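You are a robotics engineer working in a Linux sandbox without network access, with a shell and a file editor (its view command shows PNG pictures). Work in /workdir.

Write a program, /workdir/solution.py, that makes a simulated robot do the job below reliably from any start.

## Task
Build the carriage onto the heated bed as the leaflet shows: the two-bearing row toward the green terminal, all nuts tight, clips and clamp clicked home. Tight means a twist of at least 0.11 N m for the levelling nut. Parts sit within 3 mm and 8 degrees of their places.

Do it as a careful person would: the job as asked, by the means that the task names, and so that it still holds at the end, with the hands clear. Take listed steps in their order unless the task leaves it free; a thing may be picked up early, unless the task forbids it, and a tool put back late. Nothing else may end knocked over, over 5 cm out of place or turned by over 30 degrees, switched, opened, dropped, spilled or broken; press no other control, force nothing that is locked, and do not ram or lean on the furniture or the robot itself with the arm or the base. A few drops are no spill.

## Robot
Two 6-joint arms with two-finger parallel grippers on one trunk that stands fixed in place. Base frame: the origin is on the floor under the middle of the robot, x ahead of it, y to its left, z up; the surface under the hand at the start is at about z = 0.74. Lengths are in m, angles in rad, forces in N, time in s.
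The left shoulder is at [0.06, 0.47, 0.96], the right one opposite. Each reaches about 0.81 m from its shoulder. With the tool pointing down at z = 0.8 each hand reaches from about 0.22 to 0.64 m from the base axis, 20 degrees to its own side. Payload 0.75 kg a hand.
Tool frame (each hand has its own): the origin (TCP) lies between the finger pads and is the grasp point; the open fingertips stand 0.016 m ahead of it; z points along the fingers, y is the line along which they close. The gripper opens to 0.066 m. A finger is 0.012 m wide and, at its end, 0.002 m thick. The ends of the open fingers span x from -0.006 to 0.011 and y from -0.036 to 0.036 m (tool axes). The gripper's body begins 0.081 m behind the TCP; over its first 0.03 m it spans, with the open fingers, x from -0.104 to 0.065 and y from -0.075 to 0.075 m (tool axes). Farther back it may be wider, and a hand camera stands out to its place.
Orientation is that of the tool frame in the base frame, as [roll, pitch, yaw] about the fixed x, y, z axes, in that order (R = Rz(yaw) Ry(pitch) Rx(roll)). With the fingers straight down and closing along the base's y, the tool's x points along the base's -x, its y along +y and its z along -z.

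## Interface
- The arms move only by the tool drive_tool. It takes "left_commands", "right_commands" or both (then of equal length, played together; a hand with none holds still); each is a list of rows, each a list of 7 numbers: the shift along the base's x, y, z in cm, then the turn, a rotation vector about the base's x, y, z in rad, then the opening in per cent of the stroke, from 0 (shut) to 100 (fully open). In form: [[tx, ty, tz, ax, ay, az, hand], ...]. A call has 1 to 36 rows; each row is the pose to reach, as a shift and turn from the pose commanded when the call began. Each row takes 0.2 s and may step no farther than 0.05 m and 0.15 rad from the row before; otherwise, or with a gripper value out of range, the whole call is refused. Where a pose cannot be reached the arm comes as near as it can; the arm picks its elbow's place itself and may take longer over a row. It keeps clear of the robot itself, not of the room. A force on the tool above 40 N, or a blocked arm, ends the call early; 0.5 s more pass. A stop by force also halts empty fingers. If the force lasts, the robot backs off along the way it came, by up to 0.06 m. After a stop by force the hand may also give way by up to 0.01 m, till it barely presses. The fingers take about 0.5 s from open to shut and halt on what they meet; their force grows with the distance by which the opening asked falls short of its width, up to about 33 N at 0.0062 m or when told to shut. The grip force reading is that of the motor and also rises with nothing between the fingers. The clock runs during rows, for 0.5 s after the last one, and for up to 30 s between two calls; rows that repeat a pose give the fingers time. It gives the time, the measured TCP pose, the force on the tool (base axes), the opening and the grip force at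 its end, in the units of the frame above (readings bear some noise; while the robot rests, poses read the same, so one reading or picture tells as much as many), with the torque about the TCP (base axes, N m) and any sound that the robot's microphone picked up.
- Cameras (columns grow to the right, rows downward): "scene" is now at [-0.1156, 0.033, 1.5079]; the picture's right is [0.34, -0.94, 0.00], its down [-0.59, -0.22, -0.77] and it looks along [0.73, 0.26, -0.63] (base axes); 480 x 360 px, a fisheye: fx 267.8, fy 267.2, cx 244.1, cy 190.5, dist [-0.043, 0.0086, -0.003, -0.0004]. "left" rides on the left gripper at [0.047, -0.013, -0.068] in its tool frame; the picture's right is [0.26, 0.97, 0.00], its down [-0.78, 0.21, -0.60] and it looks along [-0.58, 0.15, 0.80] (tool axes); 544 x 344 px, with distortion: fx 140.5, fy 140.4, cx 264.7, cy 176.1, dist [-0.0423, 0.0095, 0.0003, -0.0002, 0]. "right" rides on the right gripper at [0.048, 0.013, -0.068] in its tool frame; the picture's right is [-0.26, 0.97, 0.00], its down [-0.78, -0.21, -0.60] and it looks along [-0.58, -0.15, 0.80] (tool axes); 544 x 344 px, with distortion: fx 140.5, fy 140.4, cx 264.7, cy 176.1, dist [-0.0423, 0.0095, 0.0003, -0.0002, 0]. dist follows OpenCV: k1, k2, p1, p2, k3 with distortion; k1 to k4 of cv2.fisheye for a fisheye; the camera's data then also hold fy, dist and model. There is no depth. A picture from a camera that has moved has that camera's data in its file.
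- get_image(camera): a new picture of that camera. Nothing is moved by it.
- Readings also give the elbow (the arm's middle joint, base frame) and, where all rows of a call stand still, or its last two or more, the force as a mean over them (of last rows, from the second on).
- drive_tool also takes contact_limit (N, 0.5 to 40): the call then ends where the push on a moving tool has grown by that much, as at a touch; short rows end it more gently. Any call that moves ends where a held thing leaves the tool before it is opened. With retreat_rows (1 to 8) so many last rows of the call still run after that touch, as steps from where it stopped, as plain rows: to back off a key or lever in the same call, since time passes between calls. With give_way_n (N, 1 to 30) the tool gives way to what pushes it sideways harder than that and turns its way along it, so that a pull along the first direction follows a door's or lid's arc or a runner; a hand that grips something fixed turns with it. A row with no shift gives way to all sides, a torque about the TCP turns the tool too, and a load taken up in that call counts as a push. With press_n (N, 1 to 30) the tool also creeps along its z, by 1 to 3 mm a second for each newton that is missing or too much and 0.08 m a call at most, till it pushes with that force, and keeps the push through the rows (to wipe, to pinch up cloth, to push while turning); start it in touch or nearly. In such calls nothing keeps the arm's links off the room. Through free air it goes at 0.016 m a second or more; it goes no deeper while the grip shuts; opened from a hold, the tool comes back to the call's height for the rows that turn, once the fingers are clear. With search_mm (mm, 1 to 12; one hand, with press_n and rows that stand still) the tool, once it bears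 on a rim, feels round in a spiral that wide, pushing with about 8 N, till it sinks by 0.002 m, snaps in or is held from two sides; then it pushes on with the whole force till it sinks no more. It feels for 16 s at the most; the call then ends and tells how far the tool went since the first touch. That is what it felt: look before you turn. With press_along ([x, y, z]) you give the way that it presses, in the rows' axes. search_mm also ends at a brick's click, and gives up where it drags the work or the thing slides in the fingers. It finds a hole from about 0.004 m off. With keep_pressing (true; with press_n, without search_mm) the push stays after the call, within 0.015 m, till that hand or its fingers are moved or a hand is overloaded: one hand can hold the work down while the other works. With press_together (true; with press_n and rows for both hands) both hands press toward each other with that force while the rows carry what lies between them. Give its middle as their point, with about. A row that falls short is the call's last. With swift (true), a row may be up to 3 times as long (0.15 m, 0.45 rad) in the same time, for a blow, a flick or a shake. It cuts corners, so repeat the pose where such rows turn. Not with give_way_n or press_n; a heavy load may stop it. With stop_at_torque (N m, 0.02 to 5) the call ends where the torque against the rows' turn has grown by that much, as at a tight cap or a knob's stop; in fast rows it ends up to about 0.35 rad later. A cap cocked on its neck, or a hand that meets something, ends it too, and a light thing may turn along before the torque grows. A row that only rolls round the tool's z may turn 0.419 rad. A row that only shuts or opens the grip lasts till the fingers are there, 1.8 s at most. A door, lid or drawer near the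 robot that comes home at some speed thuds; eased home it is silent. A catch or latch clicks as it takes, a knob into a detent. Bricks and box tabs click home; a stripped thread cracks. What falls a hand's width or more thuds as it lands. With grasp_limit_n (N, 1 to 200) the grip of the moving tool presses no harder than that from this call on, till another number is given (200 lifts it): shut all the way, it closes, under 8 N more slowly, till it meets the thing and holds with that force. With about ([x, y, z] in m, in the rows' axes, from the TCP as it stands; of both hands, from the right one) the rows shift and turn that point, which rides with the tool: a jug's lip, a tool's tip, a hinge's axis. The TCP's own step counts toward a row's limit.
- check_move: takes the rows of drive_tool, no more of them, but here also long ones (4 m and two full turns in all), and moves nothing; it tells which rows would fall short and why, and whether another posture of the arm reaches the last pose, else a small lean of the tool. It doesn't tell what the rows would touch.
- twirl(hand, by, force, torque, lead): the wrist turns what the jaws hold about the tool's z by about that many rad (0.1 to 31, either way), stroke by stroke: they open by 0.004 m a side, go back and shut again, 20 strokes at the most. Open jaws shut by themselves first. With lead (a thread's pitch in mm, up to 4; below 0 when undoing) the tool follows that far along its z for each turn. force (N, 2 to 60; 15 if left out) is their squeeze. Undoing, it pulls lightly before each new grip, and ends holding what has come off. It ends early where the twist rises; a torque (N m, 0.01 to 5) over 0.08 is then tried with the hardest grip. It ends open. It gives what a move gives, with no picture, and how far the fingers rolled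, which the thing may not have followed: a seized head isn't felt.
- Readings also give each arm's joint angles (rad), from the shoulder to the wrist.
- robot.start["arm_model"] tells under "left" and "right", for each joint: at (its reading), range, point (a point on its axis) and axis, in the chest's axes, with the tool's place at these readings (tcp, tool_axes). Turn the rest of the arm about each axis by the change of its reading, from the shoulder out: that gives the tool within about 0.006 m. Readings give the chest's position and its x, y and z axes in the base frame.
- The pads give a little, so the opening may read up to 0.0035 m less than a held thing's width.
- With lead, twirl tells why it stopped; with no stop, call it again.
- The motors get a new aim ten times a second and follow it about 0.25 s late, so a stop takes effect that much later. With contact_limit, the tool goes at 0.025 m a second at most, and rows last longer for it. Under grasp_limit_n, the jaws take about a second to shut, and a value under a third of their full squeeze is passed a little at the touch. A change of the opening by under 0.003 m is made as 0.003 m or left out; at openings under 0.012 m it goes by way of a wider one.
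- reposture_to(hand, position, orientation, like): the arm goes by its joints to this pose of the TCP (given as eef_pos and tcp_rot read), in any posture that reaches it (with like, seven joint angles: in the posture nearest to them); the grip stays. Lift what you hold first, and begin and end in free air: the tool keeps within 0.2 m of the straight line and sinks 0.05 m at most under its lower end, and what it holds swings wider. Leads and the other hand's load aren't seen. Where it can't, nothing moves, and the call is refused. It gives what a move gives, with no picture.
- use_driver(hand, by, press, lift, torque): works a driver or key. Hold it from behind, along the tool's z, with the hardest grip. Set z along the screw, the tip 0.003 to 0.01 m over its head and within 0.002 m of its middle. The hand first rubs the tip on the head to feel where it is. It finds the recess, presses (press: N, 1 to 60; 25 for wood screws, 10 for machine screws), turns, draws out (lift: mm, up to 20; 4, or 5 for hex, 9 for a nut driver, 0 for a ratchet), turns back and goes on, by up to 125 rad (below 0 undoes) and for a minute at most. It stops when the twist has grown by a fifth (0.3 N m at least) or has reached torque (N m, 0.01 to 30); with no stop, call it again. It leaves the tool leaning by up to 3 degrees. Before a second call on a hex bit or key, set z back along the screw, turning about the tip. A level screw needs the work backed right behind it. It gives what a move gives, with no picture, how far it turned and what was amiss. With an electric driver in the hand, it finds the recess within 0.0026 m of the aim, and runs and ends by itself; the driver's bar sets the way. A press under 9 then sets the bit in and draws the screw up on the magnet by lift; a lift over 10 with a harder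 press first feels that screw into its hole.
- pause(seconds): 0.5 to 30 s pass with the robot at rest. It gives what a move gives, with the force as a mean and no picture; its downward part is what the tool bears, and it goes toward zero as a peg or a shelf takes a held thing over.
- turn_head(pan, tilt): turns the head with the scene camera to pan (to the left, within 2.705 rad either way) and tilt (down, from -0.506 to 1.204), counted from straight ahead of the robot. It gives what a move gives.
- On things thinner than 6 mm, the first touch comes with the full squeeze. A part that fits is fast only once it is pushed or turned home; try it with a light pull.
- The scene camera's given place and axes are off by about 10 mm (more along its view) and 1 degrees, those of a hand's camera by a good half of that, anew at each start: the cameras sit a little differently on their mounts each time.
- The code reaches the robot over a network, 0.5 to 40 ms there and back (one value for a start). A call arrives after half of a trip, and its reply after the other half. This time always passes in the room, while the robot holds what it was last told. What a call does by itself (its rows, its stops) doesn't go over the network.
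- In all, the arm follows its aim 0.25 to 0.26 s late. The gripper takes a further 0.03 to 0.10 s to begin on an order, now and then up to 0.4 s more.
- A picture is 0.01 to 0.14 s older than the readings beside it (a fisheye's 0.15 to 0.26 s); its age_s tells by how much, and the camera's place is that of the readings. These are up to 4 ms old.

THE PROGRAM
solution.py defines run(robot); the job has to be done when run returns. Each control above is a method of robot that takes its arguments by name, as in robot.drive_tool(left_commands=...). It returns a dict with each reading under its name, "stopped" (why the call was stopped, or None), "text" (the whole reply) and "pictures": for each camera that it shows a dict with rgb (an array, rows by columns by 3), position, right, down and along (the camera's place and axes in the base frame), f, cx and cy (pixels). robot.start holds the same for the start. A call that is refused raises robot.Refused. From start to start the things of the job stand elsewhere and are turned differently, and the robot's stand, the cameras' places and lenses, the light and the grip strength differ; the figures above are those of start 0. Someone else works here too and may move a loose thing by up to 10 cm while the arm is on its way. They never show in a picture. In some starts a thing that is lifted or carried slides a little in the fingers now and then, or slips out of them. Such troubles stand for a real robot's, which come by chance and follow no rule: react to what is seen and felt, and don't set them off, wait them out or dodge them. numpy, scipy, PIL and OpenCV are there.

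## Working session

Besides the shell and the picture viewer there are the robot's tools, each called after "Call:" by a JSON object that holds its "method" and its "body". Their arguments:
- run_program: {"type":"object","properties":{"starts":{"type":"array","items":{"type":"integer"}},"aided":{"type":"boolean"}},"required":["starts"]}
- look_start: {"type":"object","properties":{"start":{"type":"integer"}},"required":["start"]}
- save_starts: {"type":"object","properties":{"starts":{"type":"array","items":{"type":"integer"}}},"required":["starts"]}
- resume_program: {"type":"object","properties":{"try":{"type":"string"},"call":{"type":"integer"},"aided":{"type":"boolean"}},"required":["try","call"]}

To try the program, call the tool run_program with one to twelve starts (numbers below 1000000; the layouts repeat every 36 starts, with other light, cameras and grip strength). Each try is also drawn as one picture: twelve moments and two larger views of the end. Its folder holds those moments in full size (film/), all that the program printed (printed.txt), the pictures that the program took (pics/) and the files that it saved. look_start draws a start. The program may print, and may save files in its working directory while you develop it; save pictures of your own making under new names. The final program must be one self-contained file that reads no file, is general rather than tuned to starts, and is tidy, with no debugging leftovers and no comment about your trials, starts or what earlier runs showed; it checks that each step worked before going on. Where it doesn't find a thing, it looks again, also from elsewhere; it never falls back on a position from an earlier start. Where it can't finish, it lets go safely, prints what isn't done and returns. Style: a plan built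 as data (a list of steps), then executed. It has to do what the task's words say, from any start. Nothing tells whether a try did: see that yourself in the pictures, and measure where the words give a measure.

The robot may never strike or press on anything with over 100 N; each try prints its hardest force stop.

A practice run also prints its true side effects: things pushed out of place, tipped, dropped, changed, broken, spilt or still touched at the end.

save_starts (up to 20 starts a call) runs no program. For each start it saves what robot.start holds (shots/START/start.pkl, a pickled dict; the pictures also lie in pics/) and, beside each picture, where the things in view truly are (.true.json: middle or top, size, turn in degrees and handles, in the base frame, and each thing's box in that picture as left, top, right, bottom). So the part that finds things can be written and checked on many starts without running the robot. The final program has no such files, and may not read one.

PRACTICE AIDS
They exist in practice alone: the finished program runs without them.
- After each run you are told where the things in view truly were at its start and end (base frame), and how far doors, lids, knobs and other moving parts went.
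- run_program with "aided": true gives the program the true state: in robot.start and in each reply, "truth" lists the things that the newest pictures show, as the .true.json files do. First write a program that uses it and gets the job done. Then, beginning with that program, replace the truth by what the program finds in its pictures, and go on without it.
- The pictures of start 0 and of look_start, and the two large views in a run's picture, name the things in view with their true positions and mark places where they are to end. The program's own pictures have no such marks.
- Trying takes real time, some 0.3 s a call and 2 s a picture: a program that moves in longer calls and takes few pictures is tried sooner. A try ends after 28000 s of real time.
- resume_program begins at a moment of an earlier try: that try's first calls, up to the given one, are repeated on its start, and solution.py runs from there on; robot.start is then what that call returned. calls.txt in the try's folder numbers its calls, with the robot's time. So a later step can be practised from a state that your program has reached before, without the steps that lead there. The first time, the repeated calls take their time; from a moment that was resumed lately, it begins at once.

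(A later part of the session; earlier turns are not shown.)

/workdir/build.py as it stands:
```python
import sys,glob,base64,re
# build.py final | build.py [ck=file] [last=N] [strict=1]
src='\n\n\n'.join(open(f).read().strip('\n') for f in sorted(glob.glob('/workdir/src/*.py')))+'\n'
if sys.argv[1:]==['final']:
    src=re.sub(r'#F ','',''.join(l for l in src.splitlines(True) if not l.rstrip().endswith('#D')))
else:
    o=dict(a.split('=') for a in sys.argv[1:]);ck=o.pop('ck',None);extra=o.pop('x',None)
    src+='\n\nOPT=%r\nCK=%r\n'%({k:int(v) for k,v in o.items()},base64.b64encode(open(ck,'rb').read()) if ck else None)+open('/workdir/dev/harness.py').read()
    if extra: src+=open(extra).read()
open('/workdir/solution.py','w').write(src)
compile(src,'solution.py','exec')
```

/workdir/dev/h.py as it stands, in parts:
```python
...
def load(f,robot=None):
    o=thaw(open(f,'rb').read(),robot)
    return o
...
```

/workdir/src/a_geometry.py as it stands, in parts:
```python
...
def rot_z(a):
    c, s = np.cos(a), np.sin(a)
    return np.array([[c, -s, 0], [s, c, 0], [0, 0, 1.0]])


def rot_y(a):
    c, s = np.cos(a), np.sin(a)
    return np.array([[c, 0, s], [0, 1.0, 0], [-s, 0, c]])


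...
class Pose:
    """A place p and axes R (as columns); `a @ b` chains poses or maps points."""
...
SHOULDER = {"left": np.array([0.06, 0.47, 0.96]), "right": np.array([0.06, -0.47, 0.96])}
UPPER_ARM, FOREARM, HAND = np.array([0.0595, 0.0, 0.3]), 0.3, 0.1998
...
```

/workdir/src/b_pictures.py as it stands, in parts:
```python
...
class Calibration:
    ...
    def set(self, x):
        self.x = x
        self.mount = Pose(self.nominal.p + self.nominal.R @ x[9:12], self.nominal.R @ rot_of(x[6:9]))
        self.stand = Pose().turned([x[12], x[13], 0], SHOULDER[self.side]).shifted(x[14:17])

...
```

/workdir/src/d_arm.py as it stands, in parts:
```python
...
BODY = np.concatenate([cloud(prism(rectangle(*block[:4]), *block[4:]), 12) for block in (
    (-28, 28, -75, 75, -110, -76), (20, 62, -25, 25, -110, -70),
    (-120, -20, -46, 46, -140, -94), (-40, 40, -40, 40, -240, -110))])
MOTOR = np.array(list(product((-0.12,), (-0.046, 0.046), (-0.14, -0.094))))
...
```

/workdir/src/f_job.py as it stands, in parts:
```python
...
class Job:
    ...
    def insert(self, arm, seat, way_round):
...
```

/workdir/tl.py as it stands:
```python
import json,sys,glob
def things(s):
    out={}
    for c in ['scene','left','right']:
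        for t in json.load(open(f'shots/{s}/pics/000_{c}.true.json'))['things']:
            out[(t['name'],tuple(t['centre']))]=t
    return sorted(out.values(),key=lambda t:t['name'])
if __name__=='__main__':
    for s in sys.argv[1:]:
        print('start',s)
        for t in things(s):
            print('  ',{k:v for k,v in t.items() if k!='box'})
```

```bash
cd /workdir && python3 build.py && cat > dev/t_probe.py <<'EOF'
import sys;sys.path.insert(0,'/workdir/dev')
from h import *
import re,collections
D=pickle.load(open('/workdir/runs/052_start73/probe.pkl','rb'))
c=collections.Counter()
for side,p,R,q,n,t in D:
    k=tuple(sorted(set(re.findall(r'row \d+: ([^;)]*)',t))));c[side,k,f'row {n}' in t]+=1
for k,v in c.items():print(v,k)
for side,p,R,q,n,t in D:
    if 'short' in t and (f'row {n}' in t):
        P=Pose(p,R);s=1 if side=='left' else -1
        el=SHOULDER[side]+rot_z(q[0])@rot_y(q[1])@UPPER_ARM
        m=P@MOTOR;m=m[m[:,0].argmin()]
        print(side[0],p.round(3),'q',q.round(2),'w',(P@[0,0,-HAND]).round(3),'el',el.round(3),'m',m.round(3),re.findall(r'row \d+: ([^;)]*); short by ([\d.]+)',t)[-1:])
EOF
python3 dev/t_probe.py | cut -c1-230 | head -90
```

```text
537 ('right', (), False)
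80 ('right', ("the arm would meet the robot's body",), True)
3 ('right', ('joint 4 at its end (1 is at the shoulder',), False)
2 ('right', ('joint 2 at its end (1 is at the shoulder',), False)
78 ('right', ('joint 6 at its end (1 is at the shoulder',), False)
540 ('left', (), False)
80 ('left', ("the arm would meet the robot's body",), True)
71 ('left', ('joint 6 at its end (1 is at the shoulder',), False)
3 ('left', ('joint 4 at its end (1 is at the shoulder',), False)
4 ('left', ('joint 2 at its end (1 is at the shoulder',), False)
2 ('left', ("the arm can't take that pose from this posture",), False)
r [ 0.231 -0.228  0.764] q [0.96 0.32 2.31 0.   0.51 0.72] w [ 0.231 -0.228  0.963] el [ 0.147 -0.346  1.226] m [ 0.337 -0.155  0.904] [("the arm would meet the robot's body", '0.005')]
r [ 0.231 -0.302  0.759] q [0.78 0.24 2.52 0.   0.38 2.21] w [ 0.231 -0.302  0.958] el [ 0.152 -0.38   1.237] m [ 0.202 -0.427  0.899] [("the arm would meet the robot's body", '0.053')]
r [ 0.239 -0.253  0.789] q [ 0.88  0.21  2.37  0.    0.57 -0.41] w [ 0.239 -0.253  0.989] el [ 0.136 -0.378  1.241] m [ 0.228 -0.125  0.929] [("the arm would meet the robot's body", '0.007')]
r [ 0.249 -0.326  0.757] q [ 0.71  0.27  2.48 -0.16  0.47  2.54] w [ 0.251 -0.306  0.956] el [ 0.164 -0.38   1.233] m [ 0.191 -0.43   0.863] [("the arm would meet the robot's body", '0.007')]
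r [ 0.233 -0.061  0.775] q [ 1.17  0.6   1.69  0.    0.85 -0.9 ] w [ 0.233 -0.061  0.975] el [ 0.145 -0.268  1.174] m [0.135 0.022 0.915] [("the arm would meet the robot's body", '0.033')]
r [ 0.243 -0.014  0.758] q [ 1.23  0.84  1.29 -0.1   1.14 -0.58] w [0.235 0.017 0.955] el [ 0.149 -0.222  1.115] m [0.16  0.109 0.877] [("the arm would meet the robot's body", '0.036')]
r [ 0.236 -0.074  0.76 ] q [0.88 0.61 2.2  2.   0.69 0.4 ] w [ 0.262 -0.225  0.889] el [ 0.2   -0.3    1.173] m [ 0.216 -0.229  0.729] [("the arm would meet the robot's body", '0.04')]
r [ 0.222 -0.129  0.779] q [ 1.07  0.4   2.08  0.2   0.56 -0.93] w [ 0.23  -0.158  0.977] el [ 0.142 -0.32   1.214] m [ 0.15  -0.041  0.89 ] [("the arm would meet the robot's body", '0.052')]
r [ 0.251 -0.18   0.756] q [0.99 0.44 2.12 0.   0.59 2.27] w [ 0.251 -0.18   0.956] el [ 0.16  -0.318  1.206] m [ 0.241 -0.308  0.896] [("the arm would meet the robot's body", '0.005')]
r [ 0.236 -0.109  0.798] q [ 1.16  0.48  1.83 -0.1   0.9   2.28] w [ 0.226 -0.091  0.997] el [ 0.137 -0.295  1.199] m [ 0.247 -0.223  0.949] [("the arm would meet the robot's body", '0.008')]
r [ 0.227 -0.33   0.761] q [ 0.39  0.22  2.68  1.1   0.38 -2.45] w [ 0.241 -0.396  0.949] el [ 0.174 -0.423  1.24 ] m [ 0.166 -0.26   0.89 ] [("the arm would meet the robot's body", '0.054')]
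r [ 0.246 -0.106  0.763] q [ 0.89  0.49  2.2   1.5   0.43 -2.24] w [ 0.264 -0.217  0.928] el [ 0.181 -0.32   1.197] m [ 0.193 -0.068  0.908] [("the arm would meet the robot's body", '0.006')]
r [ 0.243 -0.259  0.785] q [ 0.93  0.25  2.32 -0.16  0.66  2.42] w [ 0.237 -0.234  0.983] el [ 0.14  -0.364  1.235] m [ 0.219 -0.367  0.94 ] [("the arm would meet the robot's body", '0.006')]
r [ 0.23  -0.202  0.759] q [ 1.08  0.56  1.93 -0.13  1.04  2.94] w [ 0.246 -0.125  0.942] el [ 0.16  -0.285  1.182] m [ 0.169 -0.264  0.892] [("the arm would meet the robot's body", '0.05')]
r [ 0.243 -0.122  0.76 ] q [ 1.11  0.54  1.88 -0.06  0.76  2.43] w [ 0.24  -0.11   0.959] el [ 0.152 -0.286  1.186] m [ 0.232 -0.242  0.907] [("the arm would meet the robot's body", '0.003')]
r [ 0.228 -0.251  0.762] q [0.62 0.32 2.45 0.92 0.52 0.79] w [ 0.27  -0.318  0.945] el [ 0.183 -0.381  1.225] m [ 0.267 -0.4    0.8  ] [("the arm would meet the robot's body", '0.031')]
r [ 0.235 -0.295  0.782] q [0.79 0.16 2.49 0.   0.49 2.43] w [ 0.235 -0.295  0.982] el [ 0.135 -0.394  1.247] m [ 0.18  -0.411  0.922] [("the arm would meet the robot's body", '0.022')]
r [ 0.229 -0.261  0.758] q [ 0.9   0.35  2.32 -0.02  0.61 -0.08] w [ 0.243 -0.238  0.956] el [ 0.158 -0.346  1.222] m [ 0.261 -0.125  0.835] [("the arm would meet the robot's body", '0.052')]
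r [ 0.224 -0.017  0.762] q [ 1.25  0.9   1.18 -0.08  1.34  2.9 ] w [0.227 0.038 0.954] el [ 0.145 -0.211  1.1  ] m [ 0.174 -0.104  0.886] [("the arm would meet the robot's body", '0.064')]
r [ 0.236 -0.192  0.774] q [ 1.01  0.35  2.19  0.    0.6  -0.21] w [ 0.236 -0.192  0.974] el [ 0.145 -0.335  1.221] m [ 0.235 -0.063  0.914] [("the arm would meet the robot's body", '0.029')]
r [0.233 0.015 0.766] q [ 1.23  0.81  1.31  0.    1.01 -0.19] w [0.233 0.014 0.966] el [ 0.147 -0.227  1.124] m [0.206 0.14  0.907] [("the arm would meet the robot's body", '0.043')]
r [ 0.23  -0.104  0.791] q [ 1.13  0.47  1.87  0.    0.8  -0.78] w [ 0.23  -0.104  0.991] el [ 0.14  -0.299  1.2  ] m [ 0.146 -0.007  0.931] [("the arm would meet the robot's body", '0.025')]
r [0.234 0.01  0.784] q [1.22 0.77 1.33 0.   1.04 2.76] w [0.234 0.01  0.984] el [ 0.146 -0.234  1.134] m [ 0.192 -0.112  0.924] [("the arm would meet the robot's body", '0.018')]
r [ 0.24  -0.323  0.757] q [ 0.92  0.55  2.14 -0.32  1.09 -0.22] w [ 0.263 -0.201  0.914] el [ 0.185 -0.304  1.184] m [ 0.223 -0.164  0.756] [("the arm would meet the robot's body", '0.029')]
r [ 0.232 -0.227  0.769] q [ 1.01  0.35  2.24 -0.12  0.65  2.57] w [ 0.229 -0.203  0.967] el [ 0.145 -0.337  1.222] m [ 0.197 -0.333  0.922] [("the arm would meet the robot's body", '0.043')]
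r [ 0.225 -0.134  0.768] q [ 1.    0.4   2.19  0.57  0.4  -1.29] w [ 0.238 -0.192  0.958] el [ 0.152 -0.325  1.213] m [ 0.162 -0.059  0.893] [("the arm would meet the robot's body", '0.053')]
r [ 0.238 -0.074  0.77 ] q [0.86 0.59 2.17 1.83 0.7  0.5 ] w [ 0.275 -0.222  0.899] el [ 0.201 -0.307  1.177] m [ 0.229 -0.23   0.739] [("the arm would meet the robot's body", '0.011')]
r [ 0.237 -0.287  0.781] q [0.8  0.18 2.47 0.   0.5  2.4 ] w [ 0.237 -0.287  0.981] el [ 0.138 -0.389  1.245] m [ 0.188 -0.406  0.921] [("the arm would meet the robot's body", '0.013')]
r [ 0.23  -0.11   0.788] q [ 1.13  0.46  1.9   0.    0.78 -0.54] w [ 0.23  -0.11   0.988] el [ 0.14  -0.3    1.201] m [0.172 0.005 0.928] [("the arm would meet the robot's body", '0.026')]
r [0.223 0.076 0.763] q [ 1.17  0.77  1.57  0.91  0.39 -1.33] w [ 0.241 -0.039  0.925] el [ 0.157 -0.238  1.134] m [0.172 0.111 0.909] [("the arm would meet the robot's body", '0.068')]
r [ 0.221 -0.331  0.772] q [ 0.93  0.49  2.2  -0.25  1.12 -0.17] w [ 0.255 -0.209  0.927] el [ 0.176 -0.315  1.196] m [ 0.218 -0.171  0.769] [("the arm would meet the robot's body", '0.054')]
r [0.234 0.029 0.783] q [1.2  0.78 1.32 0.12 0.97 2.19] w [0.246 0.007 0.981] el [ 0.152 -0.234  1.132] m [ 0.258 -0.108  0.861] [("the arm would meet the robot's body", '0.015')]
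r [0.229 0.087 0.794] q [1.28 1.05 0.74 0.   1.35 2.87] w [0.229 0.087 0.994] el [ 0.144 -0.193  1.058] m [ 0.181 -0.032  0.934] [("the arm would meet the robot's body", '0.019')]
r [ 0.228 -0.014  0.778] q [1.22 0.71 1.48 0.   0.96 0.09] w [ 0.228 -0.014  0.978] el [ 0.143 -0.245  1.15 ] m [0.239 0.114 0.918] [("the arm would meet the robot's body", '0.039')]
r [ 0.249 -0.201  0.756] q [ 1.11  0.53  2.   -0.31  0.9   2.61] w [ 0.229 -0.134  0.944] el [ 0.151 -0.289  1.189] m [ 0.223 -0.275  0.929] [("the arm would meet the robot's body", '0.017')]
r [ 0.251 -0.286  0.759] q [ 1.    0.49  2.16 -0.39  0.95 -0.37] w [ 0.24  -0.187  0.933] el [ 0.164 -0.307  1.197] m [ 0.186 -0.118  0.821] [("the arm would meet the robot's body", '0.022')]
r [ 0.231 -0.232  0.767] q [0.91 0.3  2.33 0.13 0.51 1.5 ] w [ 0.24  -0.24   0.966] el [ 0.15  -0.355  1.229] m [ 0.297 -0.348  0.854] [("the arm would meet the robot's body", '0.027')]
r [ 0.235 -0.196  0.766] q [ 1.    0.37  2.2   0.    0.57 -0.89] w [ 0.235 -0.196  0.966] el [ 0.148 -0.332  1.218] m [ 0.154 -0.097  0.906] [("the arm would meet the robot's body", '0.04')]
r [ 0.319 -0.198  0.775] q [ 1.03  0.43  2.14 -0.82  0.6  -1.17] w [ 0.236 -0.177  0.955] el [ 0.152 -0.316  1.208] m [ 0.144 -0.202  0.85 ] [("the arm would meet the robot's body", '0.014')]
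r [ 0.231 -0.273  0.787] q [ 0.89  0.2   2.4  -0.07  0.6   2.59] w [ 0.232 -0.259  0.986] el [ 0.134 -0.379  1.243] m [ 0.177 -0.382  0.889] [("the arm would meet the robot's body", '0.024')]
r [ 0.228 -0.037  0.756] q [ 1.26  0.99  1.06 -0.13  1.53 -0.27] w [0.229 0.052 0.935] el [ 0.147 -0.2    1.075] m [0.184 0.113 0.787] [("the arm would meet the robot's body", '0.066')]
r [ 0.232 -0.012  0.777] q [ 1.2   0.69  1.52  0.03  0.88 -0.33] w [ 0.231 -0.024  0.977] el [ 0.145 -0.25   1.154] m [0.191 0.102 0.924] [("the arm would meet the robot's body", '0.033')]
r [ 0.233 -0.26   0.791] q [ 0.88  0.18  2.4   0.    0.56 -0.09] w [ 0.233 -0.26   0.99 ] el [ 0.131 -0.383  1.244] m [ 0.263 -0.135  0.931] [("the arm would meet the robot's body", '0.015')]
r [ 0.231 -0.07   0.767] q [ 1.17  0.63  1.68 -0.02  0.89 -0.24] w [ 0.233 -0.058  0.966] el [ 0.147 -0.263  1.168] m [0.204 0.061 0.853] [("the arm would meet the robot's body", '0.044')]
r [ 0.23  -0.053  0.76 ] q [ 1.14  0.6   1.77  0.15  0.66 -0.81] w [ 0.237 -0.081  0.958] el [ 0.151 -0.271  1.173] m [0.158 0.037 0.871] [("the arm would meet the robot's body", '0.053')]
r [ 0.228 -0.21   0.788] q [ 1.18  0.71  1.71 -0.29  1.5  -0.26] w [ 0.227 -0.065  0.925] el [ 0.151 -0.248  1.15 ] m [ 0.181 -0.026  0.796] [("the arm would meet the robot's body", '0.046')]
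r [0.232 0.053 0.775] q [1.1  0.73 1.61 0.98 0.53 1.55] w [ 0.269 -0.061  0.935] el [ 0.171 -0.252  1.144] m [ 0.235 -0.106  0.779] [("the arm would meet the robot's body", '0.011')]
r [ 0.246 -0.139  0.761] q [ 1.15  0.6   1.8  -0.21  0.97  2.6 ] w [ 0.232 -0.085  0.953] el [ 0.149 -0.27   1.174] m [ 0.221 -0.224  0.929] [("the arm would meet the robot's body", '0.027')]
r [0.226 0.028 0.783] q [1.17 0.75 1.39 0.28 0.91 1.87] w [ 0.258 -0.01   0.976] el [ 0.158 -0.242  1.138] m [ 0.28  -0.109  0.844] [("the arm would meet the robot's body", '0.016')]
r [ 0.232 -0.017  0.784] q [1.21 0.69 1.48 0.   0.97 2.17] w [ 0.233 -0.017  0.983] el [ 0.145 -0.248  1.153] m [ 0.263 -0.142  0.877] [("the arm would meet the robot's body", '0.021')]
r [ 0.228 -0.194  0.796] q [1.02 0.37 2.05 0.02 0.91 0.05] w [ 0.25  -0.163  0.992] el [ 0.147 -0.33   1.218] m [ 0.269 -0.057  0.865] [("the arm would meet the robot's body", '0.011')]
r [ 0.24  -0.039  0.773] q [ 1.18  0.67  1.57 -0.    0.91 -0.59] w [ 0.24  -0.038  0.973] el [ 0.149 -0.256  1.159] m [0.172 0.07  0.913] [("the arm would meet the robot's body", '0.014')]
r [ 0.239 -0.019  0.76 ] q [ 1.24  0.88  1.22 -0.11  1.27 -0.41] w [0.233 0.03  0.954] el [ 0.148 -0.216  1.105] m [0.175 0.125 0.867] [("the arm would meet the robot's body", '0.044')]
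r [0.23  0.084 0.796] q [1.24 0.95 0.93 0.09 1.19 2.22] w [0.242 0.065 0.995] el [ 0.15  -0.206  1.086] m [ 0.26  -0.05   0.876] [("the arm would meet the robot's body", '0.009')]
r [0.242 0.106 0.759] q [ 1.26  1.18  0.59  0.02  1.32 -0.36] w [0.243 0.095 0.958] el [ 0.152 -0.184  1.019] m [0.192 0.219 0.859] [("the arm would meet the robot's body", '0.005')]
r [ 0.22  -0.304  0.799] q [ 0.9   0.25  2.31 -0.15  0.93  2.91] w [ 0.244 -0.237  0.985] el [ 0.142 -0.367  1.236] m [ 0.151 -0.364  0.929] [("the arm would meet the robot's body", '0.032')]
r [ 0.245 -0.061  0.758] q [ 1.15  0.65  1.67  0.    0.82 -0.72] w [ 0.245 -0.061  0.957] el [ 0.155 -0.261  1.162] m [0.166 0.041 0.898] [("the arm would meet the robot's body", '0.006')]
r [ 0.258 -0.315  0.762] q [ 0.93  0.42  2.27 -0.46  0.86  2.72] w [ 0.243 -0.223  0.939] el [ 0.166 -0.328  1.209] m [ 0.219 -0.363  0.942] [("the arm would meet the robot's body", '0.015')]
r [ 0.227 -0.073  0.775] q [ 1.01  0.47  2.22  1.95  0.38 -2.45] w [ 0.23  -0.199  0.93 ] el [ 0.16 -0.31  1.2 ] m [ 0.18  -0.04   0.924] [("the arm would meet the robot's body", '0.056')]
r [ 0.237 -0.138  0.78 ] q [1.08 0.43 1.99 0.   0.71 1.94] w [ 0.237 -0.138  0.98 ] el [ 0.145 -0.311  1.207] m [ 0.28  -0.259  0.92 ] [("the arm would meet the robot's body", '0.014')]
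r [0.235 0.141 0.772] q [ 1.25  1.07  0.82  0.15  0.97 -0.47] w [0.24  0.078 0.961] el [ 0.151 -0.193  1.053] m [0.182 0.221 0.899] [("the arm would meet the robot's body", '0.028')]
r [ 0.24  -0.185  0.773] q [ 1.11  0.67  1.71 -0.18  1.32  2.92] w [ 0.256 -0.076  0.94 ] el [ 0.164 -0.261  1.158] m [ 0.188 -0.227  0.917] [("the arm would meet the robot's body", '0.012')]
r [ 0.231 -0.013  0.787] q [ 1.16  0.54  1.84  0.34  0.4  -0.62] w [ 0.225 -0.091  0.971] el [ 0.142 -0.282  1.187] m [0.189 0.046 0.963] [("the arm would meet the robot's body", '0.033')]
r [ 0.232 -0.209  0.757] q [ 1.13  0.85  1.59 -0.23  1.56 -0.19] w [ 0.254 -0.056  0.884] el [ 0.172 -0.23   1.113] m [ 0.208 -0.055  0.724] [("the arm would meet the robot's body", '0.046')]
r [ 0.238 -0.004  0.762] q [1.21 0.77 1.4  0.   0.96 1.98] w [ 0.238 -0.004  0.962] el [ 0.15  -0.234  1.133] m [ 0.291 -0.121  0.902] [("the arm would meet the robot's body", '0.028')]
r [ 0.228 -0.332  0.797] q [ 0.75  0.1   2.51 -0.1   0.67 -0.37] w [ 0.238 -0.306  0.995] el [ 0.125 -0.41   1.253] m [ 0.233 -0.192  0.873] [("the arm would meet the robot's body", '0.019')]
r [0.233 0.066 0.784] q [1.26 0.96 0.94 0.   1.24 2.4 ] w [0.233 0.066 0.984] el [ 0.146 -0.203  1.083] m [ 0.241 -0.062  0.924] [("the arm would meet the robot's body", '0.023')]
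r [ 0.276 -0.098  0.76 ] q [ 1.2   0.74  1.56 -0.39  1.12 -0.76] w [ 0.23  -0.031  0.943] el [ 0.149 -0.241  1.142] m [0.143 0.012 0.839] [("the arm would meet the robot's body", '0.019')]
r [0.229 0.003 0.77 ] q [1.23 0.77 1.38 0.   0.99 2.19] w [0.229 0.003 0.97 ] el [ 0.145 -0.233  1.134] m [ 0.26  -0.122  0.91 ] [("the arm would meet the robot's body", '0.043')]
r [ 0.242 -0.077  0.758] q [1.14 0.62 1.74 0.   0.78 2.04] w [ 0.242 -0.077  0.958] el [ 0.153 -0.269  1.17 ] m [ 0.28  -0.199  0.898] [("the arm would meet the robot's body", '0.006')]
r [ 0.23  -0.003  0.797] q [ 1.22  0.7   1.41  0.    1.03 -0.52] w [ 0.23  -0.003  0.997] el [ 0.142 -0.245  1.151] m [0.164 0.107 0.937] [("the arm would meet the robot's body", '0.019')]
r [ 0.224 -0.163  0.761] q [1.06 0.46 2.06 0.04 0.69 0.31] w [ 0.235 -0.154  0.96 ] el [ 0.15  -0.308  1.203] m [ 0.289 -0.045  0.846] [("the arm would meet the robot's body", '0.048')]
r [ 0.257 -0.288  0.756] q [ 0.95  0.36  2.36 -0.49  0.61 -0.74] w [ 0.226 -0.238  0.947] el [ 0.154 -0.339  1.22 ] m [ 0.136 -0.179  0.855] [("the arm would meet the robot's body", '0.019')]
r [0.326 0.03  0.764] q [ 1.25  0.93  1.19 -0.62  0.98 -1.49] w [0.226 0.035 0.937] el [ 0.146 -0.208  1.093] m [ 0.149 -0.006  0.825] [("the arm would meet the robot's body", '0.033')]
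r [ 0.311 -0.267  0.756] q [ 0.82  0.35  2.36 -0.77  0.33 -1.52] w [ 0.253 -0.263  0.948] el [ 0.169 -0.353  1.221] m [ 0.152 -0.301  0.856] [("the arm would meet the robot's body", '0.012')]
r [0.222 0.009 0.757] q [1.19 1.08 0.84 0.14 1.57 0.37] w [0.274 0.063 0.943] el [ 0.169 -0.198  1.048] m [0.292 0.146 0.8  ] [("the arm would meet the robot's body", '0.039')]
r [ 0.239 -0.062  0.767] q [ 1.21  1.04  0.98 -0.12  1.74 -0.18] w [0.257 0.054 0.929] el [ 0.162 -0.199  1.059] m [0.217 0.096 0.773] [("the arm would meet the robot's body", '0.02')]
r [ 0.238 -0.087  0.782] q [1.12 0.49 1.88 0.06 0.68 2.73] w [ 0.236 -0.107  0.981] el [ 0.145 -0.295  1.196] m [ 0.181 -0.216  0.909] [("the arm would meet the robot's body", '0.016')]
r [ 0.238 -0.044  0.791] q [1.18 0.62 1.6  0.   0.93 2.45] w [ 0.238 -0.044  0.99 ] el [ 0.145 -0.265  1.17 ] m [ 0.229 -0.172  0.931] [("the arm would meet the robot's body", '0.008')]
```

```bash
cd /workdir && cat > dev/t_probe.py <<'EOF'
import sys;sys.path.insert(0,'/workdir/dev')
from h import *
import re,collections
from scipy.optimize import differential_evolution
D=pickle.load(open('/workdir/runs/052_start73/probe.pkl','rb'))
D=[d for d in D if 'short' not in d[5] or 'body' in d[5]]
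Ps=[Pose(d[1],d[2]) for d in D];bad=np.array(['body' in d[5] for d in D])
Ps.append(Pose([0.3228,-0.0939,0.778],Rotation.from_euler('xyz',[-3.087,-0.483,-0.033]).as_matrix()));bad=np.r_[bad,True]
tx=np.array([P.p[0] for P in Ps])
mx=np.array([(P@MOTOR)[:,0].min() for P in Ps]);wx=np.array([(P@[0,0,-HAND])[0] for P in Ps]);bx=np.array([(P@BODY)[:,0].min() for P in Ps])
print('bad with tx>0.262')
for i in np.flatnonzero(bad&(tx>0.262)): print(Ps[i].p.round(3),round(mx[i],3),round(wx[i],3),round(bx[i],3))
for T in (0.135,0.145,0.15,0.155,0.16,0.165,0.17):
    k=(mx>T)&(tx>0.262);print(T,'bad left',(bad&k).sum(),'good lost',(~bad&~k&(tx>0.262)).sum(),'of',(~bad&(tx>0.262)).sum())
# spheres in the tool frame against a box x<X, z<Z
R=np.array([P.R for P in Ps]);p=np.array([P.p for P in Ps])
def gap(v):
    out=[]
    for cx,cz,r in v[1:].reshape(-1,3):
        c=p+R@np.array([cx,0,cz]);out.append(np.hypot(c[:,0]-0.1,np.maximum(c[:,2]-v[0],0))-r)
    return np.min(out,0)
f=lambda v:np.logaddexp(0,np.where(bad,1,-1)*gap(v)/0.002).mean()
for seed in range(2):
    r=differential_evolution(f,[(0.7,1.0)]+[(-0.13,0.08),(-0.25,0.02),(0,0.2)]*3,seed=seed,maxiter=400,tol=1e-4)
    g=gap(r.x);print(r.x.round(3),r.fun,'wrong',((g<0)!=bad).sum(),'max gap of bad',g[bad].max().round(4),'real',g[-1].round(4))
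EOF
python3 dev/t_probe.py | cut -c1-230 | head -90
```

```text
bad with tx>0.262
[ 0.319 -0.198  0.775] 0.144 0.236 0.144
[ 0.276 -0.098  0.76 ] 0.143 0.23 0.143
[0.326 0.03  0.764] 0.149 0.226 0.149
[ 0.311 -0.267  0.756] 0.152 0.253 0.152
[0.316 0.208 0.771] 0.145 0.239 0.145
[ 0.264 -0.005  0.762] 0.235 0.237 0.17
[ 0.323 -0.094  0.778] 0.151 0.23 0.151
0.135 bad left 7 good lost 0 of 747
0.145 bad left 5 good lost 20 of 747
0.15 bad left 3 good lost 23 of 747
0.155 bad left 1 good lost 35 of 747
0.16 bad left 1 good lost 55 of 747
0.165 bad left 1 good lost 76 of 747
0.17 bad left 1 good lost 108 of 747
[ 0.803 -0.009 -0.066  0.148 -0.126 -0.12   0.068 -0.009 -0.094  0.156] 0.0907734931545123 wrong 53 max gap of bad 0.0067 real -0.0082
[ 0.803 -0.01  -0.076  0.152  0.004 -0.11   0.028 -0.13  -0.12   0.064] 0.09518687155601704 wrong 56 max gap of bad 0.0075 real -0.008
```

```bash
cd /workdir && cat dev/t_plan.py; grep -h "^haul" runs/04[4-9]_*/say.txt runs/050_*/say.txt | sort | uniq | awk '{print $2,$3,$4,$5,$6}' | sort -n | head -12; cat dev/dry.py | head -60
```

```text
import sys,os;sys.path.insert(0,'/workdir/dev');sys.path.insert(0,'/workdir');os.chdir('/workdir')
from m import *
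from tl import things
import time,builtins
def say(*a): print(*a) if os.environ.get("V") else None
import m;m.say=say
class R: pass
def world(st):
    r=R();r.start=pickle.load(open(f'shots/{st}/start.pkl','rb'));r.n=0
    arms=[Arm(r,s) for s in('right','left')]
    mat=find_mat(Shot(r.start['pictures']['scene']));b=Bench(mat);T=things(st);rng=np.random.default_rng(st)
    for t in T:
        x,y,_=t['centre'];a=np.radians(t['yaw']);n=t['name']
        if 'bed' in n:b.bed=flat(x,y,a,BED.top)
        if 'plate' in n:b.plate=Part(PLATE,flat(x,y,a,PLATE.top));b.rest=b.plate.pose;b.parts.append(b.plate)
        for k,o in((SPACER,0),(NUT,0),(CLIP,np.pi),(CLAMP,0)):
            if n.endswith(k.name): b.parts.append(Part(k,flat(x,y,a+o)@k.rests[0]))
    B=[t for t in T if 'linear' in t['name']];b.rack=flat(*np.mean([t['centre'] for t in B],0)[:2],np.radians(B[0]['yaw']),RACK.top)
    b.parts+=[Part(BEARING,b.rack@s) for s in RACK_SEATS]
    for k in(SPACER,CLAMP,CLIP):
        while len(b.loose(k))<k.count:
            p=b.mat@[rng.uniform(0.02,0.3),rng.uniform(0.02,0.56),0]
            if at(room_around(b.solids()),p)>0.035: b.parts.append(Part(k,flat(*p[:2],rng.uniform(0,6.3))@k.rests[0]))
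    return arms,b
def lean(T): return round(float(np.arccos(min(1,-T.R[2,2]))*np.sign(-T.R[2,0])),1)
def d(mv): return f'{mv.arm.side[0]}{mv.cost:.1f}({lean(mv.pick)},{lean(mv.place)})'
def do(part,mv): part.moves+=1;part.pose=mv.place@mv.pick.inv()@part.pose
if __name__=='__main__':
  for st in map(int,sys.argv[1:]):
    arms,b=world(st);t0=time.time();out=[str(st)]
    try:
        h=plan_haul(arms,b);g=h.path[-1];out.append(f'bed->{g.p[0]:.2f},{g.p[1]:.2f},d{np.degrees(wrap(g.yaw-b.bed.yaw)):.0f} r{screw_reach(g).max():.3f} {time.time()-t0:.0f}s')
        for part in in_the_way(b,h.path):
            mv=plan_set_down(arms,b,part,ways_to_take(arms,b,part),keep_free=reserved(h.path))
            if mv.arm is None: raise Trouble('clear '+part.kind.name)
            do(part,mv);out.append(f'c{mv.cost-DETOUR:.1f}')
        b.bed=g
        for k in(SPACER,PLATE,NUT,BEARING,CLIP,CLAMP):
            n=0;out.append('|'+k.name[:4])
            while b.empty_seats(k):
                part,mv,seat=plan_mounting(arms,b,k);do(part,mv);part.seat=seat
                out.append(('*' if seat is None else '')+(d(mv) if mv.cost>1.3 or k in(PLATE,CLAMP) or seat is None else '.'));n+=1
                if n>9: raise Trouble('loop')
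    except Trouble as e: out.append('TROUBLE '+str(e))
    print(*out,f'{time.time()-t0:.0f}s',flush=True)
[ 370. -120. 743.] -90.0
[ 380. -130. 743.] -96.0
[330. 60. 743.] -96.0 [-0.65,
[350. -20. 743.] -96.0 [-0.25,
[350. -60. 743.] -79.0 [-0.25,
[370. -10. 743.] -90.0 [-0.25,
[370. 0. 743.] -90.0 [-0.25,
[370. 0. 743.] -90.0 [0.4,
[370. 0. 743.] -90.0 [0.8,
[370. 0. 743.] -90.0 [0.8,
[370. 0. 743.] -96.0 [0.6,
[370. 0. 743.] 174.0 [-0.25,
"""kinematic dry run with perfect vision: catches programming errors and routes"""
import sys,os;sys.path.insert(0,'/workdir/dev')
from t_plan import *
import m
G=m.__dict__;G['OPT']={};G['CK']=None;exec(open('/workdir/dev/harness.py').read(),G)
class Fake:
    Refused=KeyError
    def __init__(s,st):
        s.start=pickle.load(open(f'/workdir/shots/{st}/start.pkl','rb'));s.rep=dict(s.start);s.rows=0
    def drive_tool(s,**kw):
        r=dict(s.rep,stopped=None,text='')
        for a in s.job.arms:
            rows=kw.get(a.side+'_commands')
            if not rows: continue
            assert 1<=len(rows)<=36;prev=np.zeros(7);s.rows+=len(rows)+2.5;P0=forward(a.side,a.aim)
            for row in np.array(rows):
                assert norm(row[:3]-prev[:3])<=5,row
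                v=vector_of(rot_of(row[3:6])@rot_of(prev[3:6]).T);P=Pose(P0.p+row[:3]/100,rot_of(row[3:6])@P0.R)
                assert norm(v)<=0.15 or (norm(v)<0.419 and norm(np.cross(v,P.R[:,2]))<1e-3),v
                prev=row;q=inverse(a.side,P);assert q is not None and (q>JOINT_LOW-0.03).all() and (q<JOINT_HIGH+0.03).all(),q
                for b in s.job.arms:
                    if b is not a and len(kw)<2 or b is not a and 'grasp_limit_n' in kw: s.gap=min(s.gap,gap_between(P,b.pose) if norm(P.p-b.pose.p)<0.35 else 1)
            q=q+sag(q)-a.play;T=forward(a.side,q);r[a.side+'_eef_pos']=T.p;r[a.side+'_tcp_rot']=Rotation.from_matrix(T.R).as_euler('xyz')
            r[a.side+'_width']=max(row[6]/100*0.066,s.w);r['heard']='snap' if a.load else ''
            r[a.side+'_ft_torque']=[0,0,0.1+0.3*(s.job.bench is not None and any(p.turned>38 and not p.tight for p in s.job.bench.parts))]
        s.rep=r;return r
    def reposture_to(s,**k): return s.rep
    def turn_head(s,**k): return s.rep
    def get_image(s,camera): return s.start
for st in map(int,sys.argv[1:]):
    os.chdir('/workdir');arms,b=world(st);os.chdir('/tmp');open('say.txt','w');f=Fake(st);f.w=0.004;f.k=0;f.gap=1
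    G['calibrate']=lambda *a:(b.mat,1);Kind.fit=Board.fit=lambda s,shots,pose,*a:(pose,0.99)
    def stock(s,shots): s.bench=b
    Job.find_boards=stock;Job.find_mounted=Job.find_loose=lambda *a:0;Shot.covered=lambda s,*a:s;Shot.balance=lambda *a:1;Shot.hide=lambda *a:1
    if not hasattr(Job,'i0'): Job.i0=Job.__init__;Job.t0=Job.grasp
    def init(s,r): Job.i0(s,r);f.job=s
    def take(s,p,mv):
        f.w=mv.grasp.width;Job.t0(s,p,mv)
    def lead(s,*a): f.w=0.004;Job.l0(s,*a)
    if not hasattr(Job,'l0'): Job.l0=Job.lead_bed;Job.g0=Job.tighten
    Job.__init__=init;Job.grasp=take;Job.lead_bed=lead;Job.tighten=lambda s,k:(setattr(f,'w',0.038),Job.g0(s,k));G['Rec'].keep=lambda *a:0;G['Rec'].flush=lambda *a:0;G['OPT']['strict']=1
    print(st,end=' ');run(f);print('   sim s',round(f.rows*0.2),'joint routes',open('say.txt').read().count('joint route'),'gap',round(f.gap,3),flush=True)
```

```bash
cd /workdir && sed -i "s/r{screw_reach(g).max():.3f}/r{screw_reach(g).max():.3f} x{(g@SCREWS)[:,0].min():.3f}/" dev/t_plan.py && cat dev/m.py | head; (export OMP_NUM_THREADS=1; python3 dev/t_plan.py $(seq 0 17) > /tmp/p0a.txt & python3 dev/t_plan.py $(seq 18 35) > /tmp/p0b.txt; wait); cat /tmp/p0a.txt /tmp/p0b.txt | cut -c1-250
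```

```text
import sys,pickle,os
import glob
for _f in sorted(glob.glob('/workdir/src/*.py')): exec(compile(open(_f).read(),_f,'exec'))
np.set_printoptions(precision=4,suppress=True,linewidth=160)
def shots005():
    f='/tmp/s005.pkl'
    if not os.path.exists(f):
        import t_cal
        d,P,rigs,shots,mat,share,cov,m0=t_cal.load('005_start0',0)
        out={s:[(e[5],sh.pose.p,sh.pose.R,sh.joints) for e,sh in zip([e for e in P if e[1]==s],shots[s])] for s in shots}
0 bed->0.37,-0.01,d1 r0.559 x0.300 4s c0.1 c0.1 c0.2 c0.2 |spac . . . . |plat l0.4(-0.1,-0.1) |nut . . . . |bear . . . |clip . . *l1.6(0.0,0.0) . |clam *l2.9(0.0,0.0) *l1.9(-0.7,0.9) l0.4(-0.2,-0.2) 18s
1 bed->0.34,0.10,d-1 r0.562 x0.270 6s c0.2 c0.2 c0.2 c0.2 |spac . . . . |plat l0.4(-0.1,-0.1) |nut . . . . |bear . . . |clip . . . |clam *l2.4(0.9,-0.7) l0.3(-0.2,-0.2) 14s
2 bed->0.37,0.00,d-1 r0.562 x0.293 4s c0.1 c0.2 |spac . . . . |plat l0.4(-0.1,-0.1) |nut . . . . |bear . . . |clip . . *r3.7(0.2,0.2) . |clam *l2.2(0.9,-0.7) l0.3(-0.2,-0.2) 14s
3 bed->0.39,0.00,d0 r0.566 x0.320 3s c0.2 c0.3 c0.1 c0.2 c0.1 c0.2 |spac . . . . |plat l0.4(-0.0,-0.0) |nut . . . . |bear . . . |clip . *r1.8(-0.0,-0.0) . *l1.7(0.0,0.0) . |clam *l2.1(0.9,-0.7) l0.2(-0.0,0.0) 18s
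4 bed->0.35,0.05,d0 r0.576 x0.280 5s c0.1 c0.2 c0.1 c0.2 |spac . . . . |plat l0.4(-0.1,-0.1) |nut . . . . |bear . . *r1.4(0.0,0.0) . |clip . *l1.8(-0.0,-0.0) . *l1.9(-0.0,-0.0) . |clam *r3.1(0.2,0.2) *r2.1(-0.7,0.9) r0.3(-0.2,-0.2) 22s
5 bed->0.38,0.01,d2 r0.566 x0.310 3s c0.1 c0.1 c0.2 c0.2 c0.1 c0.2 |spac . . . . |plat l0.4(-0.1,-0.1) |nut . . . . |bear . . . |clip . . *r1.7(0.0,0.0) . |clam *r2.0(0.9,-0.7) r0.3(-0.2,-0.2) 19s
6 bed->0.38,-0.13,d5 r0.565 x0.303 5s c0.0 c0.3 c0.2 c0.1 |spac . . . . |plat l2.1(-0.5,-0.5) |nut . . . . |bear . . . |clip . l1.6(-0.7,0.9) *r1.7(-0.0,-0.0) . |clam *l2.1(-0.7,0.9) r0.3(-0.2,-0.2) 23s
7 bed->0.38,0.04,d-13 r0.560 x0.292 4s c0.0 c0.1 c0.1 c0.1 |spac . . . . |plat l0.4(-0.1,-0.1) |nut . . . . |bear . . *r1.6(0.0,0.0) . |clip . . *r1.7(0.0,0.0) . |clam *r3.0(0.0,0.0) *l2.0(0.9,-0.7) l0.4(-0.2,-0.2) 19s
8 bed->0.38,-0.02,d7 r0.563 x0.303 6s c0.1 c0.1 c0.1 c0.1 |spac . . . . |plat l0.4(-0.1,-0.1) |nut . . . . |bear . . . |clip *l2.1(-0.0,-0.0) . *r1.6(0.0,0.0) . *r1.7(0.0,0.0) . |clam *l2.8(-0.0,0.0) *l1.8(0.9,-0.7) l0.3(-0.2,-0.2) 30s
9 bed->0.33,0.06,d-3 r0.562 x0.253 6s c0.1 c0.2 |spac . . . . |plat l0.4(-0.1,-0.1) |nut . . . . |bear . . . |clip . *l2.0(-0.2,-0.2) . *r2.0(-0.2,-0.2) . |clam *r1.9(0.9,-0.7) r0.3(-0.2,-0.2) 20s
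10 bed->0.38,0.01,d2 r0.561 x0.303 4s c0.1 c0.1 c0.1 c0.1 c0.1 |spac . . . . |plat l0.4(-0.1,-0.1) |nut . . . . |bear . . . |clip . . *r3.0(-0.6,-0.6) *r1.6(-0.7,0.9) . |clam *l1.9(-0.7,0.9) l0.3(-0.2,-0.2) 22s
11 bed->0.39,0.00,d-2 r0.566 x0.320 5s c0.2 c0.1 c0.1 c0.1 c0.2 |spac . . . . |plat l0.4(-0.1,-0.1) |nut . . . . |bear . . . |clip . . *r1.7(-0.0,-0.0) . |clam *l2.0(0.9,-0.7) l0.3(-0.2,-0.2) 18s
12 bed->0.39,-0.01,d5 r0.569 x0.313 7s c0.2 c0.2 c0.1 c0.2 |spac . . . . |plat l0.4(-0.1,-0.1) |nut . . . . |bear . . . |clip . . *l2.7(0.0,0.0) *l1.7(-0.7,0.9) . |clam *l3.1(0.0,0.0) *l2.1(-0.7,0.9) l0.5(-0.0,0.0) 25s
13 bed->0.40,0.02,d2 r0.587 x0.330 1s c0.3 c0.1 c0.2 c0.3 c0.2 |spac . . . . |plat l0.4(-0.1,-0.1) |nut . . . . |bear . . . |clip . *l2.4(0.0,0.0) . *r1.7(0.0,0.0) . |clam *l1.9(0.9,-0.7) l0.3(-0.2,-0.2) 15s
14 bed->0.39,0.00,d-8 r0.566 x0.320 4s c0.1 c0.1 c0.1 c0.1 |spac . . . . |plat l0.4(-0.1,-0.1) |nut . . . . |bear . . . |clip . . *r2.4(-0.6,-0.6) . |clam *r1.9(0.9,-0.7) r0.3(-0.2,-0.2) 13s
15 bed->0.39,0.00,d-1 r0.566 x0.320 5s c0.1 |spac . . . . |plat l0.4(-0.0,-0.0) |nut . . . . |bear . . . |clip . . *r2.4(0.4,0.4) . |clam *l2.1(-0.7,0.9) l0.3(-0.2,-0.2) 13s
16 bed->0.38,0.01,d-6 r0.561 x0.303 5s c0.1 c0.2 c0.1 |spac . . . . |plat l0.4(-0.1,-0.1) |nut . . . . |bear . . . |clip . . *r2.1(0.4,0.4) . |clam *r2.8(-0.0,-0.0) *r1.8(-0.7,0.9) r0.3(-0.2,-0.2) 18s
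17 bed->0.37,-0.01,d2 r0.559 x0.300 4s c0.1 c0.2 c0.1 c0.1 c0.1 |spac . . . . |plat l0.8(-0.3,-0.3) |nut . . . . |bear . . . |clip . . *r1.7(-0.0,-0.0) . |clam *l1.8(0.9,-0.7) l0.3(-0.2,-0.2) 18s
18 bed->0.39,0.00,d1 r0.566 x0.320 5s c0.1 c0.1 c0.1 c0.1 |spac . . . . |plat l0.4(-0.1,-0.1) |nut . . . . |bear . . . |clip . . . |clam *l1.9(0.9,-0.7) l0.3(-0.2,-0.2) 14s
19 bed->0.34,0.04,d0 r0.562 x0.270 6s c0.1 c0.1 c0.2 c0.2 |spac . . . . |plat l0.4(-0.1,-0.1) |nut . . . . |bear . . . |clip . *r1.7(0.0,0.0) . *l2.3(-0.4,-0.4) . |clam *l2.3(0.9,-0.7) l0.3(-0.2,-0.2) 21s
20 bed->0.35,-0.06,d-1 r0.565 x0.267 5s c0.2 c0.2 |spac . . . . |plat l0.5(-0.1,-0.1) |nut . . . . |bear . . . |clip *r1.7(-0.0,-0.0) . *l1.9(0.0,0.0) . *l1.8(0.0,0.0) . |clam *l3.0(0.0,0.0) *l2.1(-0.7,0.9) r0.5(-0.4,-0.4) 27s
21 bed->0.36,-0.01,d-1 r0.552 x0.290 4s c0.2 c0.3 c0.1 c0.1 c0.2 |spac . . . . |plat l0.5(-0.1,-0.1) |nut . . . r1.5(-0.7,-0.7) |bear . . . |clip . *l1.7(0.0,0.0) . *r1.8(-0.0,-0.0) . |clam *l2.9(0.0,0.0) *l1.9(0.9,-0.7) l0.3(-0.2,-0.2) 21s
22 bed->0.39,0.01,d-5 r0.569 x0.313 3s c0.1 c0.1 c0.1 |spac . . . . |plat l0.4(-0.1,-0.1) |nut . . . . |bear . . . |clip . . . |clam *l2.1(0.9,-0.7) l0.3(-0.2,-0.2) 11s
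23 bed->0.39,0.03,d-13 r0.568 x0.307 5s c0.1 c0.1 c0.2 c0.1 c0.2 |spac . . . . |plat l0.4(-0.1,-0.1) |nut . . . . |bear . . *r3.2(0.0,0.0) *r2.2(0.6,0.6) . |clip . *r1.8(0.0,0.0) . *r2.1(-0.0,-0.0) . |clam *r2.6(0.9,-0.7) r0.4(-0.2,-0.2) 23s
24 bed->0.41,0.02,d8 r0.584 x0.333 1s c0.1 c0.1 |spac . . . . |plat l0.6(-0.1,-0.1) |nut . . . . |bear . . . |clip . *l2.7(-0.0,-0.0) . *r2.9(0.2,0.2) r1.8(0.9,-0.7) |clam *l2.4(-0.7,0.9) l0.4(-0.0,-0.0) 15s
25 bed->0.37,0.00,d23 r0.562 x0.293 4s c0.2 c0.2 c0.2 |spac . . . . |plat l0.4(-0.1,-0.1) |nut . . . . |bear . . . |clip . *r1.8(0.0,0.0) . *l1.9(0.4,0.4) . |clam *l2.8(0.0,0.0) *l1.8(-0.7,0.9) l0.3(-0.2,-0.2) 24s
26 bed->0.39,0.00,d0 r0.566 x0.320 6s c0.1 c0.1 c0.1 c0.1 |spac . . . . |plat l0.4(-0.1,-0.1) |nut . . . . |bear . . . |clip . . *l1.8(0.0,0.0) . |clam *l2.8(-0.0,0.0) l2.1(-0.7,0.9) 24s
27 bed->0.36,-0.02,d-8 r0.570 x0.283 5s c0.1 c0.1 |spac . . . . |plat l0.4(-0.1,-0.1) |nut . . . . |bear . . . |clip . . . |clam *r1.8(-0.7,0.9) r0.3(-0.2,-0.2) 13s
28 bed->0.39,0.00,d-3 r0.566 x0.320 5s c0.1 c0.1 c0.1 c0.1 c0.1 c0.2 |spac . . . . |plat l0.4(-0.1,-0.1) |nut . . . . |bear . . . |clip . . *r1.9(-0.4,-0.4) . |clam *l2.8(0.0,0.0) l2.1(-0.7,0.9) 25s
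29 bed->0.39,0.00,d-1 r0.566 x0.320 5s c0.2 c0.2 |spac . . . . |plat l0.4(-0.1,-0.1) |nut . . . . |bear . . . |clip . *r1.9(0.4,0.4) . *r1.8(0.0,0.0) . |clam *r2.4(0.9,-0.7) r0.3(-0.2,-0.2) 21s
30 bed->0.39,0.00,d2 r0.566 x0.320 6s c0.1 c0.1 c0.1 c0.2 |spac . . . . |plat l0.4(-0.0,-0.0) |nut . . . . |bear . . . |clip . . *l1.7(-0.0,-0.0) . |clam *l2.7(0.0,0.0) *l1.7(0.9,-0.7) l0.2(-0.0,0.0) 24s
31 bed->0.37,0.01,d3 r0.559 x0.300 4s c0.2 c0.1 c0.1 c0.1 |spac . . . . |plat l0.4(-0.1,-0.1) |nut . . . . |bear . . . |clip . . *r1.7(0.0,0.0) . |clam *r2.9(0.0,0.0) *r1.8(-0.7,0.9) r0.2(-0.0,-0.0) 20s
32 bed->0.38,0.02,d-1 r0.564 x0.297 6s c0.1 c0.1 |spac . . . . |plat l0.4(-0.1,-0.1) |nut . . . . |bear . . . |clip r1.8(0.9,-0.7) *r2.2(-0.0,-0.0) . *r2.6(0.4,0.4) . |clam *l2.0(0.9,-0.7) l0.4(-0.2,-0.2) 25s
33 bed->0.38,0.00,d11 r0.569 x0.303 3s c0.1 c0.1 c0.2 |spac . . . . |plat l0.4(-0.0,-0.0) |nut . . . . |bear . . . |clip *l2.5(-0.0,-0.0) . *r1.7(-0.2,-0.2) . *r2.0(0.4,0.4) . |clam *l1.9(0.9,-0.7) l0.3(-0.2,-0.2) 21s
34 bed->0.37,0.01,d0 r0.559 x0.300 4s c0.2 c0.2 c0.2 |spac . . . . |plat l0.4(-0.1,-0.1) |nut . . . . |bear . . . |clip . *r2.0(-0.2,-0.2) . *r2.5(0.6,0.6) . |clam *l2.4(0.9,-0.7) l0.3(-0.2,-0.2) 17s
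35 bed->0.39,0.00,d-1 r0.566 x0.320 4s c0.1 c0.1 c0.1 c0.2 c0.1 |spac . . . . |plat l0.4(-0.1,-0.1) |nut . . . . |bear . . . |clip . *r2.3(0.2,0.2) . *l1.7(0.0,0.0) . |clam *r2.0(0.9,-0.7) r0.3(-0.2,-0.2) 21s
```

```bash
cd /workdir && sed -i '/^print(.bad with/,$d' dev/t_probe.py && cat >> dev/t_probe.py <<'EOF'
for z in (0,0.04,0.06,0.08,0.1):
    cx=np.array([(P@[0,0,-z])[0] for P in Ps])
    for T in (0.24,0.245,0.25,0.255,0.26):
        k=(mx>0.156)&(cx>T);print(z,T,'bad left',(bad&k).sum(),'good lost',(~bad&~k).sum(),end=' | ')
    print()
print((~bad).sum(),bad.sum())
EOF
python3 dev/t_probe.py
```

```text
0 0.24 bad left 32 good lost 126 | 0 0.245 bad left 17 good lost 171 | 0 0.25 bad left 11 good lost 233 | 0 0.255 bad left 3 good lost 286 | 0 0.26 bad left 1 good lost 352 | 
0.04 0.24 bad left 37 good lost 100 | 0.04 0.245 bad left 16 good lost 141 | 0.04 0.25 bad left 7 good lost 208 | 0.04 0.255 bad left 2 good lost 272 | 0.04 0.26 bad left 0 good lost 336 | 
0.06 0.24 bad left 39 good lost 94 | 0.06 0.245 bad left 18 good lost 137 | 0.06 0.25 bad left 8 good lost 195 | 0.06 0.255 bad left 1 good lost 261 | 0.06 0.26 bad left 0 good lost 334 | 
0.08 0.24 bad left 41 good lost 92 | 0.08 0.245 bad left 23 good lost 133 | 0.08 0.25 bad left 8 good lost 190 | 0.08 0.255 bad left 0 good lost 254 | 0.08 0.26 bad left 0 good lost 328 | 
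0.1 0.24 bad left 46 good lost 96 | 0.1 0.245 bad left 26 good lost 132 | 0.1 0.25 bad left 11 good lost 193 | 0.1 0.255 bad left 1 good lost 245 | 0.1 0.26 bad left 0 good lost 327 | 
1077 161
```

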